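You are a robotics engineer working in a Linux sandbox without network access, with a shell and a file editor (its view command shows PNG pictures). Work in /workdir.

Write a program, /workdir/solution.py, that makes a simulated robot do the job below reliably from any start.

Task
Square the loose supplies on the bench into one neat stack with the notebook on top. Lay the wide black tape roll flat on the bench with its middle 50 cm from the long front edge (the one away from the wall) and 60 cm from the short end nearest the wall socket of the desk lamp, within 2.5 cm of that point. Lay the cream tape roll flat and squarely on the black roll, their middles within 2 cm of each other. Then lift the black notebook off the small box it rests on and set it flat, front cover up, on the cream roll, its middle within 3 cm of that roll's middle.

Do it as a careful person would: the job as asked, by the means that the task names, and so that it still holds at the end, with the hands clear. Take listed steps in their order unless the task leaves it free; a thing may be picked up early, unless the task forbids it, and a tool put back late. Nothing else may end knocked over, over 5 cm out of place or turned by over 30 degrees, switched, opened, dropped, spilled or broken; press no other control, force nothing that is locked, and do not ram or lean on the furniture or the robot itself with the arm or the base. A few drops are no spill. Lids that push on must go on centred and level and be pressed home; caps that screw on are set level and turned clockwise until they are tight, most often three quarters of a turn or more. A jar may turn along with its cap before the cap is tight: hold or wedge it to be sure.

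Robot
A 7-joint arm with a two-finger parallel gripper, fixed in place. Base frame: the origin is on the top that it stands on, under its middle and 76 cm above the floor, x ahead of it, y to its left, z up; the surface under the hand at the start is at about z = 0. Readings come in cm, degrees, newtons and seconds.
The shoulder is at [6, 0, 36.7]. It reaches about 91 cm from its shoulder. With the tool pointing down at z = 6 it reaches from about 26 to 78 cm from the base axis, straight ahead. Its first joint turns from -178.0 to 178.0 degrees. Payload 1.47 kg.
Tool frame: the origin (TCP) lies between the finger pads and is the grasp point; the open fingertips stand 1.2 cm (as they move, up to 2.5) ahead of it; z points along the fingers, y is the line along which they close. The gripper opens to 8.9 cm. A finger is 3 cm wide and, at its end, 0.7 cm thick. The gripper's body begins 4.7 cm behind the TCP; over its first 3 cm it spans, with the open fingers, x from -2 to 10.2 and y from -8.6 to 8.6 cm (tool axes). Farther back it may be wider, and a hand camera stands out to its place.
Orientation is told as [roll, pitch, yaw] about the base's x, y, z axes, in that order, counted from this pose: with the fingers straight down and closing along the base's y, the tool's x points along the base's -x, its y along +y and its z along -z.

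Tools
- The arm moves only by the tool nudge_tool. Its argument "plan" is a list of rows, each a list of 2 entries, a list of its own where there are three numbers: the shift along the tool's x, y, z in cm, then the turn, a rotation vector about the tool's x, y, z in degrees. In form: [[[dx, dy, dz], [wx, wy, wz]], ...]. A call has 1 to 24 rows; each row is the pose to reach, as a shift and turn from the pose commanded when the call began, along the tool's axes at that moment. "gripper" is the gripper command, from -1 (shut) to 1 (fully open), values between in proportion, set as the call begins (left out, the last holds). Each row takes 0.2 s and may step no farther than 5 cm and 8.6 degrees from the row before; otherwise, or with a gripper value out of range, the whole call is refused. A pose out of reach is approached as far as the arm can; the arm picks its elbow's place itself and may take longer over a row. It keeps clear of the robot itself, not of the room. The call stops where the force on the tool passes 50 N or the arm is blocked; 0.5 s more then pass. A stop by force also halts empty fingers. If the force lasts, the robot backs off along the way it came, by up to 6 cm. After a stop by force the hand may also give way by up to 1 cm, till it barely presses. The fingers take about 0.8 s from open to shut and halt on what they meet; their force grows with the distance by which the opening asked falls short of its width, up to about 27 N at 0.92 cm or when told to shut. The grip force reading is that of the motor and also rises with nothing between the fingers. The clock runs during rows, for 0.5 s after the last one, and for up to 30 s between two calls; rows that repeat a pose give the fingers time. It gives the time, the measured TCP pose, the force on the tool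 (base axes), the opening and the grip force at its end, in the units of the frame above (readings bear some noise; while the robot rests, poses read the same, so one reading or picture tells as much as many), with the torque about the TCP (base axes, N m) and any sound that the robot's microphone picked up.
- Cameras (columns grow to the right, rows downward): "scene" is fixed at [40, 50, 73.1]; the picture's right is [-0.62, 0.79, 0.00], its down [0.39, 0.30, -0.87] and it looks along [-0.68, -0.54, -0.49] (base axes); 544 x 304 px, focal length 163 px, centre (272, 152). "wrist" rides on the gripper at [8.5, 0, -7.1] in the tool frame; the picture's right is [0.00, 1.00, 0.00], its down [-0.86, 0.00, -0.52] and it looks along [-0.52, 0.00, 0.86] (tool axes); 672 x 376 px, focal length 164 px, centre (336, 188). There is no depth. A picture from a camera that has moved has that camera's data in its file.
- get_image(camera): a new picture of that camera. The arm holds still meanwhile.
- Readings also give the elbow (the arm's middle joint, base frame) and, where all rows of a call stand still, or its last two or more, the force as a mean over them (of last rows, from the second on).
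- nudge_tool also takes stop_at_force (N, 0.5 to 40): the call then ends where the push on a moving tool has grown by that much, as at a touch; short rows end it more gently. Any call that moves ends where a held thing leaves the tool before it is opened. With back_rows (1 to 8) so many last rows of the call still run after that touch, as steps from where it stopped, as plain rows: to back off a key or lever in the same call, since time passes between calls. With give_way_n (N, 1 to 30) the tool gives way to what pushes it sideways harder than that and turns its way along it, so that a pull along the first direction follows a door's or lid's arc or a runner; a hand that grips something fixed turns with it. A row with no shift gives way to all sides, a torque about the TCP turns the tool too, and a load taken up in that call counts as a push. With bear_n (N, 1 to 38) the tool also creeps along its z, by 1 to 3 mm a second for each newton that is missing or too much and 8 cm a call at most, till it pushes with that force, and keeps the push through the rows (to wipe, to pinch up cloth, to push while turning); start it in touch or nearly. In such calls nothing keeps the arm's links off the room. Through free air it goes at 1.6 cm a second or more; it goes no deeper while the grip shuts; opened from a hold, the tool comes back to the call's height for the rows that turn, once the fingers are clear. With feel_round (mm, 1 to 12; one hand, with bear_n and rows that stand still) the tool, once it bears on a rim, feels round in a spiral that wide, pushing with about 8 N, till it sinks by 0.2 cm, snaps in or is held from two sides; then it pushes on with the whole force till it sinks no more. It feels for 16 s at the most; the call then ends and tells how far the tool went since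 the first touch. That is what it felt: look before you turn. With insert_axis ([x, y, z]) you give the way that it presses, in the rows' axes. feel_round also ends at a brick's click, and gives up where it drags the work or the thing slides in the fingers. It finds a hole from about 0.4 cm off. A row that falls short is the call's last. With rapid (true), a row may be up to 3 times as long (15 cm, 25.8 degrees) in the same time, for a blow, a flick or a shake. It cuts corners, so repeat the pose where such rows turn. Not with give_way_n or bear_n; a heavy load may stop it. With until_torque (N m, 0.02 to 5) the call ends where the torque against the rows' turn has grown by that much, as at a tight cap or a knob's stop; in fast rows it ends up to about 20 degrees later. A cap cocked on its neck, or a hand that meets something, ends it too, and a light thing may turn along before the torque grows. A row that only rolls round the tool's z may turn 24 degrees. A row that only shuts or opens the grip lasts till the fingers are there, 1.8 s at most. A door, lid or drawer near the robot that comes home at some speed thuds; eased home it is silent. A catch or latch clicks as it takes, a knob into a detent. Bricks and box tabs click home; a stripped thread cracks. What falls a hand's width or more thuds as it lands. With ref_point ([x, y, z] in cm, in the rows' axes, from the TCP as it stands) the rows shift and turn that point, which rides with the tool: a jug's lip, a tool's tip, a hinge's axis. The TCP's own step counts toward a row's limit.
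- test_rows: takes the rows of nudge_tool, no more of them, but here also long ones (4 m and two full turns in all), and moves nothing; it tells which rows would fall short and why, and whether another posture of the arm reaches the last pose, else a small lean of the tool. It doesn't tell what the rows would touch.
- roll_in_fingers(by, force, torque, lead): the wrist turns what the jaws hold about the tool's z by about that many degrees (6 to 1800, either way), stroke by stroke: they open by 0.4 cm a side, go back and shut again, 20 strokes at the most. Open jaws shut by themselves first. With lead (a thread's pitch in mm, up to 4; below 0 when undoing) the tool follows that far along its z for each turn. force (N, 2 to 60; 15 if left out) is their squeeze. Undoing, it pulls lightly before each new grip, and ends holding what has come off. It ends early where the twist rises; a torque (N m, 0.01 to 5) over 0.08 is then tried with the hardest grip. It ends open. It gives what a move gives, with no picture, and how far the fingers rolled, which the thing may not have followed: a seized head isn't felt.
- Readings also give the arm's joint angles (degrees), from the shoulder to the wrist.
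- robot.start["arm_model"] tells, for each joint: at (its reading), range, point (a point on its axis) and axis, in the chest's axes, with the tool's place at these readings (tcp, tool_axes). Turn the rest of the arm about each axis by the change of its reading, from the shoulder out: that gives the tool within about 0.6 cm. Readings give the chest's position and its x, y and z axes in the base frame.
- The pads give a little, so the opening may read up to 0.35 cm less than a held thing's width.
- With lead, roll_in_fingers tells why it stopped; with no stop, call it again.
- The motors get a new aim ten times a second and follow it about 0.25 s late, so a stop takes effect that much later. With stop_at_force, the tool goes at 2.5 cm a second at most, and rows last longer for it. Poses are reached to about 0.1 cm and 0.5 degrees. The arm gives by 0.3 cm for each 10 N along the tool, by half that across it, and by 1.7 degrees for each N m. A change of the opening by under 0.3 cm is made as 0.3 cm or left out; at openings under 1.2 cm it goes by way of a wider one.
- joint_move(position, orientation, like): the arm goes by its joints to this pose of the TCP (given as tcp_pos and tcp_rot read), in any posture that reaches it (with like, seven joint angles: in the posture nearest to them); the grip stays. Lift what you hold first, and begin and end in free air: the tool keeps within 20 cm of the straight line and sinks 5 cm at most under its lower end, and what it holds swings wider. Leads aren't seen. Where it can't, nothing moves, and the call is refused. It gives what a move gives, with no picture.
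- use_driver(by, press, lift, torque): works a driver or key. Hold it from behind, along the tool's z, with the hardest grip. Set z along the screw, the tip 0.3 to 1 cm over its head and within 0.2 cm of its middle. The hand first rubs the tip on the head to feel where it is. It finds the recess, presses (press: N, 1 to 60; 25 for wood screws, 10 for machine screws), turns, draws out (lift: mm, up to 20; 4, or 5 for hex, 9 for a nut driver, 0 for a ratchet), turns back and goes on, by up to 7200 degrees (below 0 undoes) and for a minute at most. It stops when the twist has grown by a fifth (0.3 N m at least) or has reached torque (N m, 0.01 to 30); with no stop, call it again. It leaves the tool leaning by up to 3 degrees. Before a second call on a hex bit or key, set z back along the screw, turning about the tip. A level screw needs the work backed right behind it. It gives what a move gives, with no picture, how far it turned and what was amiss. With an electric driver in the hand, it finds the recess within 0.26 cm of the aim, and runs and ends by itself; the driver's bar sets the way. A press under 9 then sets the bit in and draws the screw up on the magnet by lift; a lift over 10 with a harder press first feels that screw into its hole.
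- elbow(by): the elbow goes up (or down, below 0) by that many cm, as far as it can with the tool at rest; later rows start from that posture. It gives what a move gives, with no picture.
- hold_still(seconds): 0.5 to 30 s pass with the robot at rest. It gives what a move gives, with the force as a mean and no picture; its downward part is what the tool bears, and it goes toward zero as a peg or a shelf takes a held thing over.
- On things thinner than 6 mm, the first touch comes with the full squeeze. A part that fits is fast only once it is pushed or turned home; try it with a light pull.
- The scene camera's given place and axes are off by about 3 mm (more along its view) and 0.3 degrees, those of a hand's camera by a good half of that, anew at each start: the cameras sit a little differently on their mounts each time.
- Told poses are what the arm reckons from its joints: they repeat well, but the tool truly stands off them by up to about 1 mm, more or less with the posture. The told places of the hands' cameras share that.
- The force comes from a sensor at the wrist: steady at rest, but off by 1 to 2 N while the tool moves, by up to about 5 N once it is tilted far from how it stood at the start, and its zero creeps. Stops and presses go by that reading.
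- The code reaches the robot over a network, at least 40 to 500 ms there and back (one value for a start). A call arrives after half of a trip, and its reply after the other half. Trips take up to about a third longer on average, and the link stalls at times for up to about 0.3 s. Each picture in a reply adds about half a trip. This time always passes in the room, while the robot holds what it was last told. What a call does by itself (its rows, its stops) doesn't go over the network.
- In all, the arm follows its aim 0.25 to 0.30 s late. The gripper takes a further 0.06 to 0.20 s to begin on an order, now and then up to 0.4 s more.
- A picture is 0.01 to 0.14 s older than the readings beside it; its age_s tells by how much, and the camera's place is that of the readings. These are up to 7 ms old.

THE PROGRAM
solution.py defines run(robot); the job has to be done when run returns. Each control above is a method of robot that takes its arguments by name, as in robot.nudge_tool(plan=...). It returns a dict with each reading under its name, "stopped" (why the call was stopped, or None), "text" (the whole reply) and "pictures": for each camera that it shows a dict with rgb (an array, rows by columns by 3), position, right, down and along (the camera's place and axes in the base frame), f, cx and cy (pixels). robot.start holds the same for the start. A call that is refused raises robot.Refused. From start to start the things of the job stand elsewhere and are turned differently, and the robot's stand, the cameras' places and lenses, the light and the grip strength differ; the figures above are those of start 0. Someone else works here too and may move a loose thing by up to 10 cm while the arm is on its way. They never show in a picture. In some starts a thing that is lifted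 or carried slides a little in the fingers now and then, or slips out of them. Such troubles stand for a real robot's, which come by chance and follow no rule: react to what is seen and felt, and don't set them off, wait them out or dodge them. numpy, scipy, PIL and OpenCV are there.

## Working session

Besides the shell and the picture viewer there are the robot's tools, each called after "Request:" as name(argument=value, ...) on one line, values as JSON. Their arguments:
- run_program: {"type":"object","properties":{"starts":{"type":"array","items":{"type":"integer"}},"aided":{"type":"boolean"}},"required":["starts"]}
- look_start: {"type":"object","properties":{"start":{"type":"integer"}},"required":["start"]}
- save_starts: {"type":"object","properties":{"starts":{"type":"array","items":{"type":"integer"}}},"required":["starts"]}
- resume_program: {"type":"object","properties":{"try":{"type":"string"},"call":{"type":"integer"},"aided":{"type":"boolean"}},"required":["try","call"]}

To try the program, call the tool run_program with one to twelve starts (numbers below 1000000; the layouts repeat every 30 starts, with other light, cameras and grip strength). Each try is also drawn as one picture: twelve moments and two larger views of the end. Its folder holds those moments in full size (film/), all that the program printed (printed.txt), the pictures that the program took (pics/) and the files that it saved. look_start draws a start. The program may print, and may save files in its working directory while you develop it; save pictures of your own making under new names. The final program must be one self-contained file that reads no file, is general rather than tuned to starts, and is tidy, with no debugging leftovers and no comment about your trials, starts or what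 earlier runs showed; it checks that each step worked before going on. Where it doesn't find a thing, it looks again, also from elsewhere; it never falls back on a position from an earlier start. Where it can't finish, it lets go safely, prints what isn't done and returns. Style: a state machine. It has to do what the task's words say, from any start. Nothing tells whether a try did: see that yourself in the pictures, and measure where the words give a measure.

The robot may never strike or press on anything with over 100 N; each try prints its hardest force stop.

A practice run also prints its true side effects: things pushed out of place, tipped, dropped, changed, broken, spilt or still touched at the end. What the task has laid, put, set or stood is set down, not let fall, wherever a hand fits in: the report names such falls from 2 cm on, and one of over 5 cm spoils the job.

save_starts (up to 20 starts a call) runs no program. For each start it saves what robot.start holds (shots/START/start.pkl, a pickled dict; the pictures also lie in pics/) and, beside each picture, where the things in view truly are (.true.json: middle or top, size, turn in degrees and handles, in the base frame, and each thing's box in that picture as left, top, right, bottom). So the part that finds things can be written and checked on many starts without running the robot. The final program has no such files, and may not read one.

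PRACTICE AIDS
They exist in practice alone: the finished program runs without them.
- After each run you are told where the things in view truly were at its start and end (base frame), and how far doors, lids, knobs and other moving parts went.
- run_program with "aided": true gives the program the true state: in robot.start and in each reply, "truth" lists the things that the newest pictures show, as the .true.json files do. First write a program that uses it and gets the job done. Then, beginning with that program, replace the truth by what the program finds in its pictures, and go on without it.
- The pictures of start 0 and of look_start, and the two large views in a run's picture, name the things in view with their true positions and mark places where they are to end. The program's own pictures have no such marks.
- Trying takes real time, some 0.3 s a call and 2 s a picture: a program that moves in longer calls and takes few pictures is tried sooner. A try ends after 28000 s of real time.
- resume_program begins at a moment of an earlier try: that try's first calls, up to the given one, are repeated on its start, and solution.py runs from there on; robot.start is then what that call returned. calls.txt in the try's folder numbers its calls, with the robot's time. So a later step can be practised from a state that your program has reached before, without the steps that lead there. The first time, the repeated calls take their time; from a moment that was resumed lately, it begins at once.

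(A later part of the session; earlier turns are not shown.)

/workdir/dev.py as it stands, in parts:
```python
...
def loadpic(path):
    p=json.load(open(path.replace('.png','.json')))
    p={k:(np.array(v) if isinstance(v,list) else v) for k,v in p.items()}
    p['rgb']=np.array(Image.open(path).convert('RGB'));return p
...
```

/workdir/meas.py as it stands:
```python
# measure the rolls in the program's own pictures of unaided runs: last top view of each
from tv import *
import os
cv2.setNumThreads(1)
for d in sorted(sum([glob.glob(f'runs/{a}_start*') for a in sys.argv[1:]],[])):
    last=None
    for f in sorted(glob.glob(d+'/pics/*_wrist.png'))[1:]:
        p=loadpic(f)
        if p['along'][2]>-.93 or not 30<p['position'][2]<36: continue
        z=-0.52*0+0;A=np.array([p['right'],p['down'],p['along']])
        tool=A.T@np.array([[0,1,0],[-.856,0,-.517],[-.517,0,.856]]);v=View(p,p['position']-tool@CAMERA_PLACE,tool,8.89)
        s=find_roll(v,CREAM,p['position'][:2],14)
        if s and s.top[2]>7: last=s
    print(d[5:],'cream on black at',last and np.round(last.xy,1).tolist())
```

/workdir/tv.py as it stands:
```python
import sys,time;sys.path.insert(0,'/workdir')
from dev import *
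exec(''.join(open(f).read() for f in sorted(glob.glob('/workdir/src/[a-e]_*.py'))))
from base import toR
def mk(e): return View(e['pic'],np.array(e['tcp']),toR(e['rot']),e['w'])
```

Request:
run_program(starts=[1044,1045,1046,1047,1048,1049,52001,73412,190023,404444,655555,987656])

```text
start 1044: the program ran to its end; ended at 164 s after 106 calls; force stops 0; side effects: none; picture: runs/020_start1044/film.png
truly, at the start (base frame, cm): duct tape middle [60.7, -23.7, 2.4], turned -140.0 degrees; lab bench top [-5.0, -27.5, 0.0], turned -90.0 degrees; masking tape middle [65.0, -40.0, 1.3], turned -90.0 degrees; notebook middle [15.0, -30.0, 7.4], turned -90.0 degrees
truly, at the end (base frame, cm): duct tape middle [44.9, -34.6, 2.4], turned -141.0 degrees; lab bench top [-5.0, -27.5, 0.0], turned -90.0 degrees; notebook middle [44.8, -34.4, 8.0], turned -34.0 degrees; lid middle [15.0, -30.0, 5.9], turned 0.0 degrees; spares box middle [15.0, -30.0, 3.0], turned 0.0 degrees
truly, parts that move: bench scale tare button slides from 0 (shut) to 2 (open) mm: -0 at the start, -0 to -0 on the way, -0 at the end; dial turns from 0 (shut) to 355 (open) degrees: 0 at the start, 0 to 0 on the way, 0 at the end
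The stack is made.

start 1045: the program ran to its end; ended at 217 s after 108 calls; force stops 0; side effects: none; picture: runs/020_start1045/film.png
truly, at the start (base frame, cm): duct tape middle [57.8, -13.8, 2.4], turned 17.0 degrees; lab bench top [-10.0, -27.5, 0.0], turned -90.0 degrees; masking tape middle [60.0, -40.0, 1.3], turned -90.0 degrees; notebook middle [10.0, -30.0, 7.4], turned -90.0 degrees; cube bin middle [83.0, -26.0, 6.3], turned 180.0 degrees
truly, at the end (base frame, cm): duct tape middle [39.7, -35.2, 2.4], turned 15.0 degrees; lab bench top [-10.0, -27.5, 0.0], turned -90.0 degrees; notebook middle [39.0, -34.6, 8.0], turned -34.0 degrees; lid middle [10.0, -30.0, 5.9], turned 0.0 degrees; spares box middle [10.0, -30.0, 3.0], turned 0.0 degrees
truly, parts that move: dial turns from 0 (shut) to 355 (open) degrees: 0 at the start, 0 to 0 on the way, 0 at the end; bench scale tare button slides from 0 (shut) to 2 (open) mm: -0 at the start, -0 to -0 on the way, -0 at the end
The stack is made.

start 1046: the program ran to its end; ended at 200 s after 108 calls; force stops 0; side effects: none; picture: runs/020_start1046/film.png
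truly, at the start (base frame, cm): duct tape middle [63.2, -22.7, 2.4], turned 28.0 degrees; lab bench top [-5.0, -27.5, 0.0], turned -90.0 degrees; masking tape middle [65.0, -40.0, 1.3], turned -90.0 degrees; notebook middle [15.0, -30.0, 7.4], turned -90.0 degrees
truly, at the end (base frame, cm): duct tape middle [44.7, -34.7, 2.4], turned 27.0 degrees; lab bench top [-5.0, -27.5, 0.0], turned -90.0 degrees; notebook middle [43.8, -35.6, 8.0], turned -33.0 degrees; lid middle [15.0, -30.0, 5.9], turned 0.0 degrees; spares box middle [15.0, -30.0, 3.0], turned 0.0 degrees
truly, parts that move: desk lamp switch slides from 0 (shut) to 2 (open) mm: -0 at the start, -0 to -0 on the way, -0 at the end; bench scale tare button slides from 0 (shut) to 2 (open) mm: -0 at the start, -0 to -0 on the way, -0 at the end; dial turns from 0 (shut) to 355 (open) degrees: 0 at the start, 0 to 0 on the way, 0 at the end
The stack is made.

start 1047: the program ran to its end; ended at 190 s after 108 calls; force stops 0; side effects: none; picture: runs/020_start1047/film.png
truly, at the start (base frame, cm): duct tape middle [60.4, -11.1, 2.4], turned -10.0 degrees; masking tape middle [65.0, -40.0, 1.3], turned -90.0 degrees; notebook middle [15.0, -30.0, 7.4], turned -90.0 degrees; spares box middle [15.0, -30.0, 3.0], turned 0.0 degrees; ballast pot middle [-3.0, -45.0, 4.3], turned 180.0 degrees; cap middle [-2.0, -59.0, 12.9], turned 180.0 degrees; lab bottle middle [-2.0, -59.0, 6.8], turned 180.0 degrees; bench scale middle [-9.0, -24.0, 0.9], turned -180.0 degrees
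truly, at the end (base frame, cm): duct tape middle [45.0, -35.0, 2.4], turned -10.0 degrees; lab bench top [-5.0, -27.5, 0.0], turned -90.0 degrees; notebook middle [44.8, -34.8, 8.0], turned -34.0 degrees; lid middle [15.0, -30.0, 5.9], turned 0.0 degrees; spares box middle [15.0, -30.0, 3.0], turned 0.0 degrees
truly, parts that move: dial turns from 0 (shut) to 355 (open) degrees: 0 at the start, 0 to 0 on the way, 0 at the end; bench scale tare button slides from 0 (shut) to 2 (open) mm: -0 at the start, -0 to -0 on the way, -0 at the end
The stack is made.

start 1048: the program ran to its end; ended at 190 s after 108 calls; force stops 0; side effects: none; picture: runs/020_start1048/film.png
truly, at the start (base frame, cm): duct tape middle [61.0, -13.7, 2.4], turned 99.0 degrees; masking tape middle [65.0, -40.0, 1.3], turned -90.0 degrees; notebook middle [15.0, -30.0, 7.4], turned -90.0 degrees
truly, at the end (base frame, cm): duct tape middle [44.7, -34.6, 2.4], turned 100.0 degrees; lab bench top [-5.0, -27.5, 0.0], turned -90.0 degrees; masking tape middle [44.9, -34.5, 6.1], turned -88.0 degrees; notebook middle [45.6, -34.9, 8.0], turned -31.0 degrees; lid middle [15.0, -30.0, 5.9], turned 0.0 degrees; spares box middle [15.0, -30.0, 3.0], turned 0.0 degrees
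truly, parts that move: dial turns from 0 (shut) to 355 (open) degrees: 0 at the start, 0 to 0 on the way, 0 at the end; bench scale tare button slides from 0 (shut) to 2 (open) mm: -0 at the start, -0 to -0 on the way, -0 at the end
The stack is made.

start 1049: the program ran to its end; ended at 183 s after 108 calls; force stops 0; side effects: none; picture: runs/020_start1049/film.png
truly, at the start (base frame, cm): duct tape middle [65.9, -16.9, 2.4], turned 70.0 degrees; lab bench top [0.0, -27.5, 0.0], turned -90.0 degrees; masking tape middle [70.0, -40.0, 1.3], turned -90.0 degrees; notebook middle [20.0, -30.0, 7.4], turned -90.0 degrees
truly, at the end (base frame, cm): duct tape middle [49.0, -35.2, 2.4], turned 67.0 degrees; lab bench top [0.0, -27.5, 0.0], turned -90.0 degrees; notebook middle [49.3, -34.3, 8.0], turned -34.0 degrees; lid middle [20.0, -30.0, 5.9], turned 0.0 degrees; spares box middle [20.0, -30.0, 3.0], turned 0.0 degrees
truly, parts that move: dial turns from 0 (shut) to 355 (open) degrees: 0 at the start, 0 to 0 on the way, 0 at the end; bench scale tare button slides from 0 (shut) to 2 (open) mm: -0 at the start, -0 to -0 on the way, -0 at the end
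The stack is made.

start 52001: the program ran to its end; ended at 179 s after 111 calls; force stops 0; side effects: none; picture: runs/020_start52001/film.png
truly, at the start (base frame, cm): duct tape middle [66.5, -8.5, 2.4], turned -148.0 degrees; lab bench top [0.0, -27.5, 0.0], turned -90.0 degrees; masking tape middle [70.0, -40.0, 1.3], turned -90.0 degrees; notebook middle [20.0, -30.0, 7.4], turned -90.0 degrees; spares box middle [20.0, -30.0, 3.0], turned 0.0 degrees; ballast pot middle [2.0, -45.0, 4.3], turned 180.0 degrees; cap middle [3.0, -59.0, 12.9], turned 180.0 degrees; lab bottle middle [3.0, -59.0, 6.8], turned 180.0 degrees
truly, at the end (base frame, cm): duct tape middle [50.5, -34.6, 2.4], turned -148.0 degrees; lab bench top [0.0, -27.5, 0.0], turned -90.0 degrees; notebook middle [50.3, -34.6, 8.0], turned -34.0 degrees; lid middle [20.0, -30.0, 5.9], turned 0.0 degrees; spares box middle [20.0, -30.0, 3.0], turned 0.0 degrees
truly, parts that move: dial turns from 0 (shut) to 355 (open) degrees: 0 at the start, 0 to 0 on the way, 0 at the end; bench scale tare button slides from 0 (shut) to 2 (open) mm: -0 at the start, -0 to -0 on the way, -0 at the end
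The stack is made.

start 73412: the program ran to its end; ended at 199 s after 109 calls; force stops 0; side effects: none; picture: runs/020_start73412/film.png
truly, at the start (base frame, cm): duct tape middle [55.3, -12.3, 2.4], turned 169.0 degrees; masking tape middle [60.0, -40.0, 1.3], turned -90.0 degrees; notebook middle [10.0, -30.0, 7.4], turned -90.0 degrees; lid middle [10.0, -30.0, 5.9], turned 0.0 degrees; spares box middle [10.0, -30.0, 3.0], turned 0.0 degrees; ballast pot middle [-8.0, -45.0, 4.3], turned 180.0 degrees; lab bottle middle [-7.0, -59.0, 6.8], turned 180.0 degrees
truly, at the end (base frame, cm): duct tape middle [40.0, -35.1, 2.4], turned 169.0 degrees; lab bench top [-10.0, -27.5, 0.0], turned -90.0 degrees; notebook middle [39.8, -34.6, 8.0], turned -34.0 degrees; lid middle [10.0, -30.0, 5.9], turned 0.0 degrees; spares box middle [10.0, -30.0, 3.0], turned 0.0 degrees
truly, parts that move: dial turns from 0 (shut) to 355 (open) degrees: 0 at the start, 0 to 0 on the way, 0 at the end; bench scale tare button slides from 0 (shut) to 2 (open) mm: -0 at the start, -0 to -0 on the way, -0 at the end
The stack is made.

start 190023: the program ran to its end; ended at 188 s after 109 calls; force stops 0; side effects: none; picture: runs/020_start190023/film.png
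truly, at the start (base frame, cm): duct tape middle [59.9, -26.1, 2.4], turned -87.0 degrees; lab bench top [-5.0, -27.5, 0.0], turned -90.0 degrees; masking tape middle [65.0, -40.0, 1.3], turned -90.0 degrees; notebook middle [15.0, -30.0, 7.4], turned -90.0 degrees
truly, at the end (base frame, cm): duct tape middle [44.8, -35.0, 2.4], turned -88.0 degrees; lab bench top [-5.0, -27.5, 0.0], turned -90.0 degrees; notebook middle [44.8, -34.7, 8.0], turned -34.0 degrees; lid middle [15.0, -30.0, 5.9], turned 0.0 degrees; spares box middle [15.0, -30.0, 3.0], turned 0.0 degrees
truly, parts that move: bench scale tare button slides from 0 (shut) to 2 (open) mm: -0 at the start, -0 to -0 on the way, -0 at the end; dial turns from 0 (shut) to 355 (open) degrees: 0 at the start, 0 to 0 on the way, 0 at the end
The stack is made.

start 404444: the program ran to its end; ended at 215 s after 107 calls; force stops 0; side effects: none; picture: runs/020_start404444/film.png
truly, at the start (base frame, cm): duct tape middle [60.4, -8.9, 2.4], turned -130.0 degrees; masking tape middle [65.0, -40.0, 1.3], turned -90.0 degrees; notebook middle [15.0, -30.0, 7.4], turned -90.0 degrees; spares box middle [15.0, -30.0, 3.0], turned 0.0 degrees; ballast pot middle [-3.0, -45.0, 4.3], turned 180.0 degrees; cap middle [-2.0, -59.0, 12.9], turned 180.0 degrees; bench scale middle [-9.0, -24.0, 0.9], turned 180.0 degrees
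truly, at the end (base frame, cm): duct tape middle [44.9, -35.0, 2.4], turned -130.0 degrees; lab bench top [-5.0, -27.5, 0.0], turned -90.0 degrees; notebook middle [44.3, -34.8, 8.0], turned -34.0 degrees; lid middle [15.0, -30.0, 5.9], turned 0.0 degrees; spares box middle [15.0, -30.0, 3.0], turned 0.0 degrees
truly, parts that move: dial turns from 0 (shut) to 355 (open) degrees: 0 at the start, 0 to 0 on the way, 0 at the end; bench scale tare button slides from 0 (shut) to 2 (open) mm: -0 at the start, -0 to -0 on the way, -0 at the end
The stack is made.

start 655555: the program ran to its end; ended at 173 s after 110 calls; force stops 0; side effects: none; picture: runs/020_start655555/film.png
truly, at the start (base frame, cm): duct tape middle [57.8, -13.8, 2.4], turned 17.0 degrees; masking tape middle [60.0, -40.0, 1.3], turned -90.0 degrees; notebook middle [10.0, -30.0, 7.4], turned -90.0 degrees; spares box middle [10.0, -30.0, 3.0], turned 0.0 degrees; lab bottle middle [-7.0, -59.0, 6.8], turned 180.0 degrees
truly, at the end (base frame, cm): duct tape middle [39.9, -34.8, 2.4], turned 15.0 degrees; lab bench top [-10.0, -27.5, 0.0], turned -90.0 degrees; notebook middle [39.1, -35.0, 8.0], turned -34.0 degrees; lid middle [10.0, -30.0, 5.9], turned 0.0 degrees; spares box middle [10.0, -30.0, 3.0], turned 0.0 degrees
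truly, parts that move: dial turns from 0 (shut) to 355 (open) degrees: 0 at the start, 0 to 0 on the way, 0 at the end; bench scale tare button slides from 0 (shut) to 2 (open) mm: -0 at the start, -0 to -0 on the way, -0 at the end
CARRY_ROLL: the black roll has slid in the fingers
The stack is made.

start 987656: the program ran to its end; ended at 175 s after 110 calls; force stops 0; side effects: none; picture: runs/020_start987656/film.png
truly, at the start (base frame, cm): duct tape middle [63.2, -22.7, 2.4], turned 28.0 degrees; lab bench top [-5.0, -27.5, 0.0], turned -90.0 degrees; masking tape middle [65.0, -40.0, 1.3], turned -90.0 degrees; notebook middle [15.0, -30.0, 7.4], turned -90.0 degrees
truly, at the end (base frame, cm): duct tape middle [44.9, -34.9, 2.4], turned 30.0 degrees; lab bench top [-5.0, -27.5, 0.0], turned -90.0 degrees; notebook middle [45.2, -34.5, 8.0], turned -34.0 degrees; lid middle [15.0, -30.0, 5.9], turned 0.0 degrees; spares box middle [15.0, -30.0, 3.0], turned 0.0 degrees
truly, parts that move: bench scale tare button slides from 0 (shut) to 2 (open) mm: -0 at the start, -0 to -0 on the way, -0 at the end; dial turns from 0 (shut) to 355 (open) degrees: 0 at the start, 0 to 0 on the way, 0 at the end
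The stack is made.
```

```bash
cd /workdir && python3 meas.py 020; cmp solution.py final_v1.py && echo same; head -5 runs/020_start655555/calls.txt | cut -c1-200; grep -il "thud\|crack" runs/0{18,19,20}*/*.txt; python3 - <<'E'
from tv import *
rows=[]
for d in ('020_start655555','019_start1043','018_start1027'):
    fs=sorted(glob.glob(f'runs/{d}/pics/*_wrist.png'))[1:]
    low=[f for f in fs if loadpic(f)['position'][2]<14][:2]
    print(d,[f[-13:] for f in low]);rows.append(np.hstack([loadpic(f)['rgb'] for f in (low*2)[:2]]))
Image.fromarray(np.vstack(rows)).resize((1008,846)).save('pics/o1.png')
E
```

```text
020_start1044 cream on black at [44.9, -34.6]
020_start1045 cream on black at [39.3, -35.0]
020_start1046 cream on black at [44.1, -34.9]
020_start1047 cream on black at [45.0, -35.0]
020_start1048 cream on black at [45.0, -34.4]
020_start1049 cream on black at [49.3, -34.6]
020_start190023 cream on black at [44.9, -34.9]
020_start404444 cream on black at [44.7, -34.9]
020_start52001 cream on black at [50.5, -34.6]
020_start655555 cream on black at [39.6, -35.0]
020_start73412 cream on black at [39.9, -34.8]
020_start987656 cream on black at [45.3, -34.6]
same
1 1.0 s nudge_tool
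2 3.6 s nudge_tool
3 9.6 s joint_move
4 11.4 s nudge_tool
5 11.5 s get_image
020_start655555 ['025_wrist.png', '028_wrist.png']
019_start1043 ['024_wrist.png', '027_wrist.png']
018_start1027 ['024_wrist.png', '027_wrist.png']
```

View /workdir/runs/020_start655555/film.png

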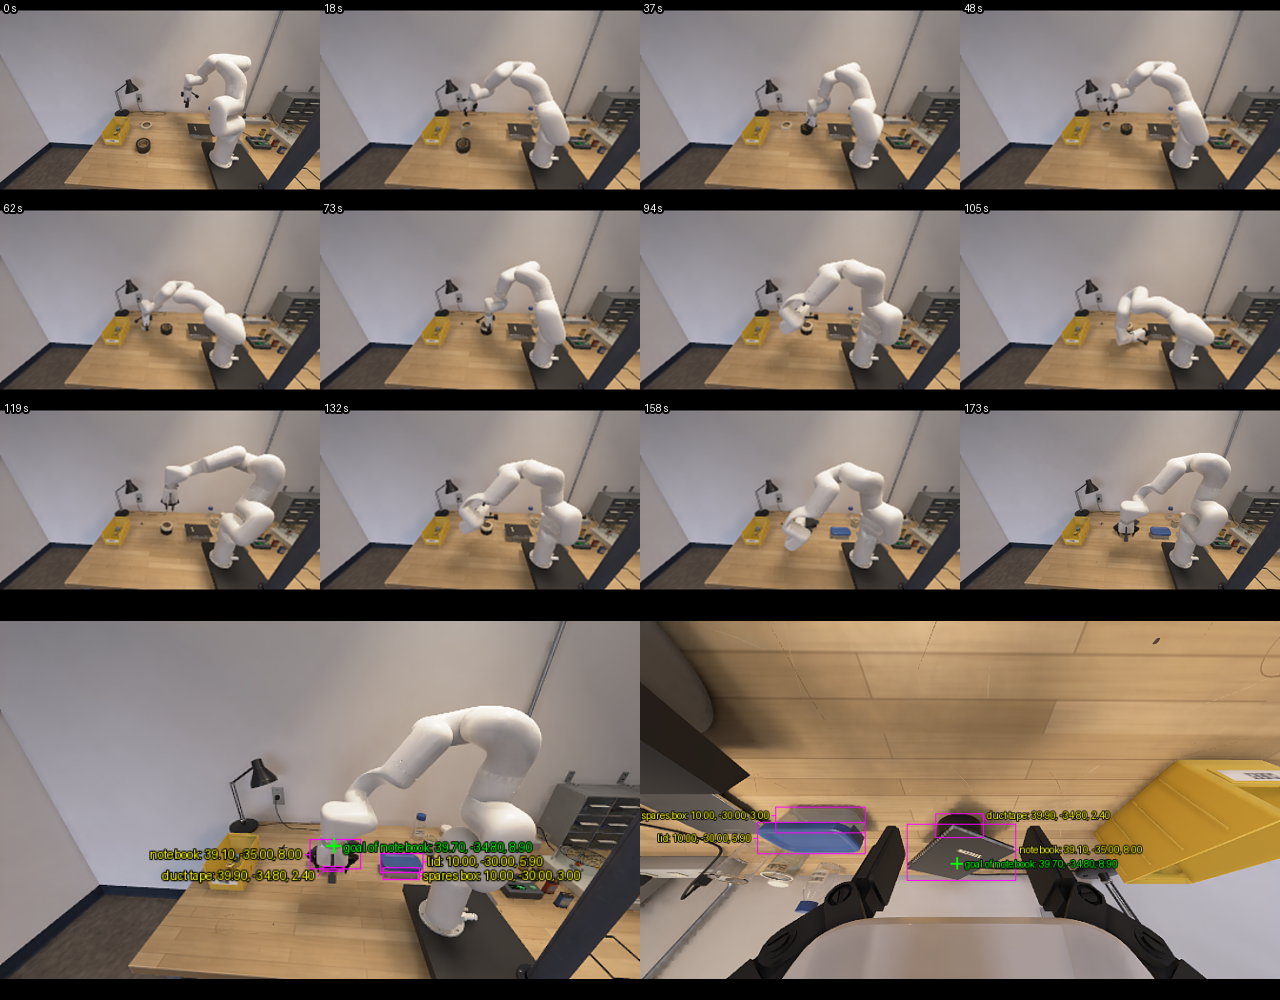

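View /workdir/pics/o1.png

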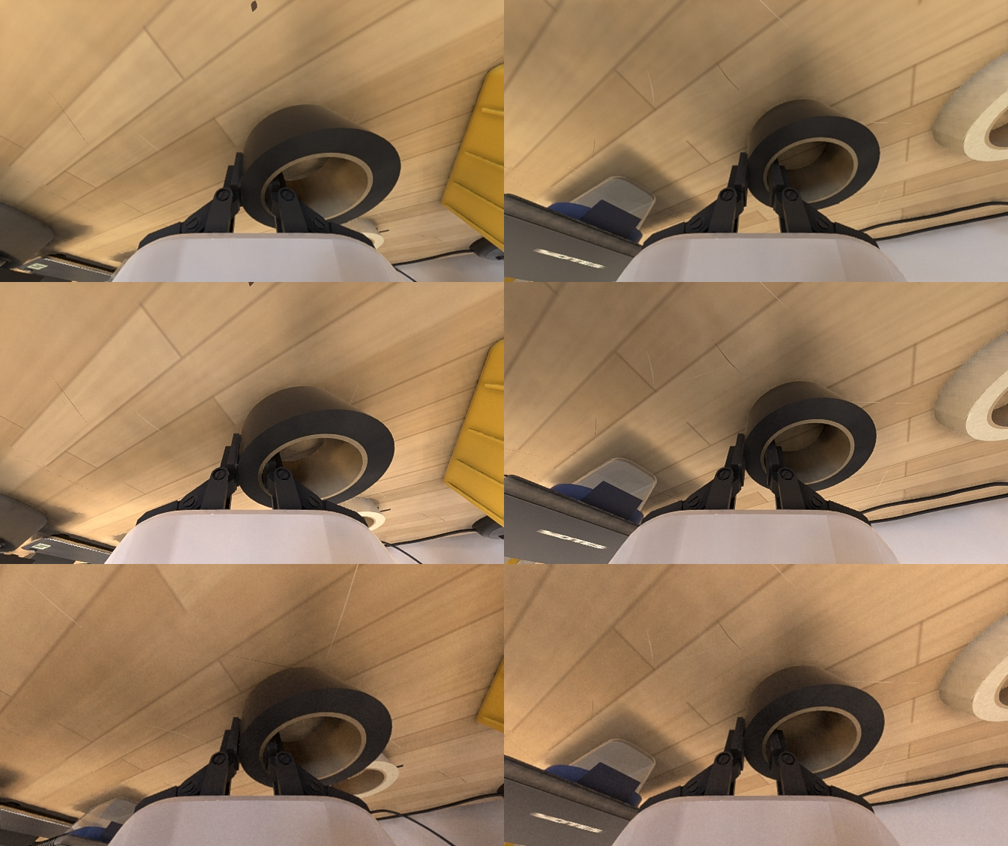

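```bash
cd /workdir && grep -n -i -E "start [0-9]|trial|debug|run [0-9]|open\(|truth|TODO" solution.py; grep -c . solution.py; cat runs/0{18,19,20}_start*/printed.txt | sort | uniq -c
```

```text
884
      3 CARRY_ROLL: the black roll has slid in the fingers
     36 The stack is made.
```

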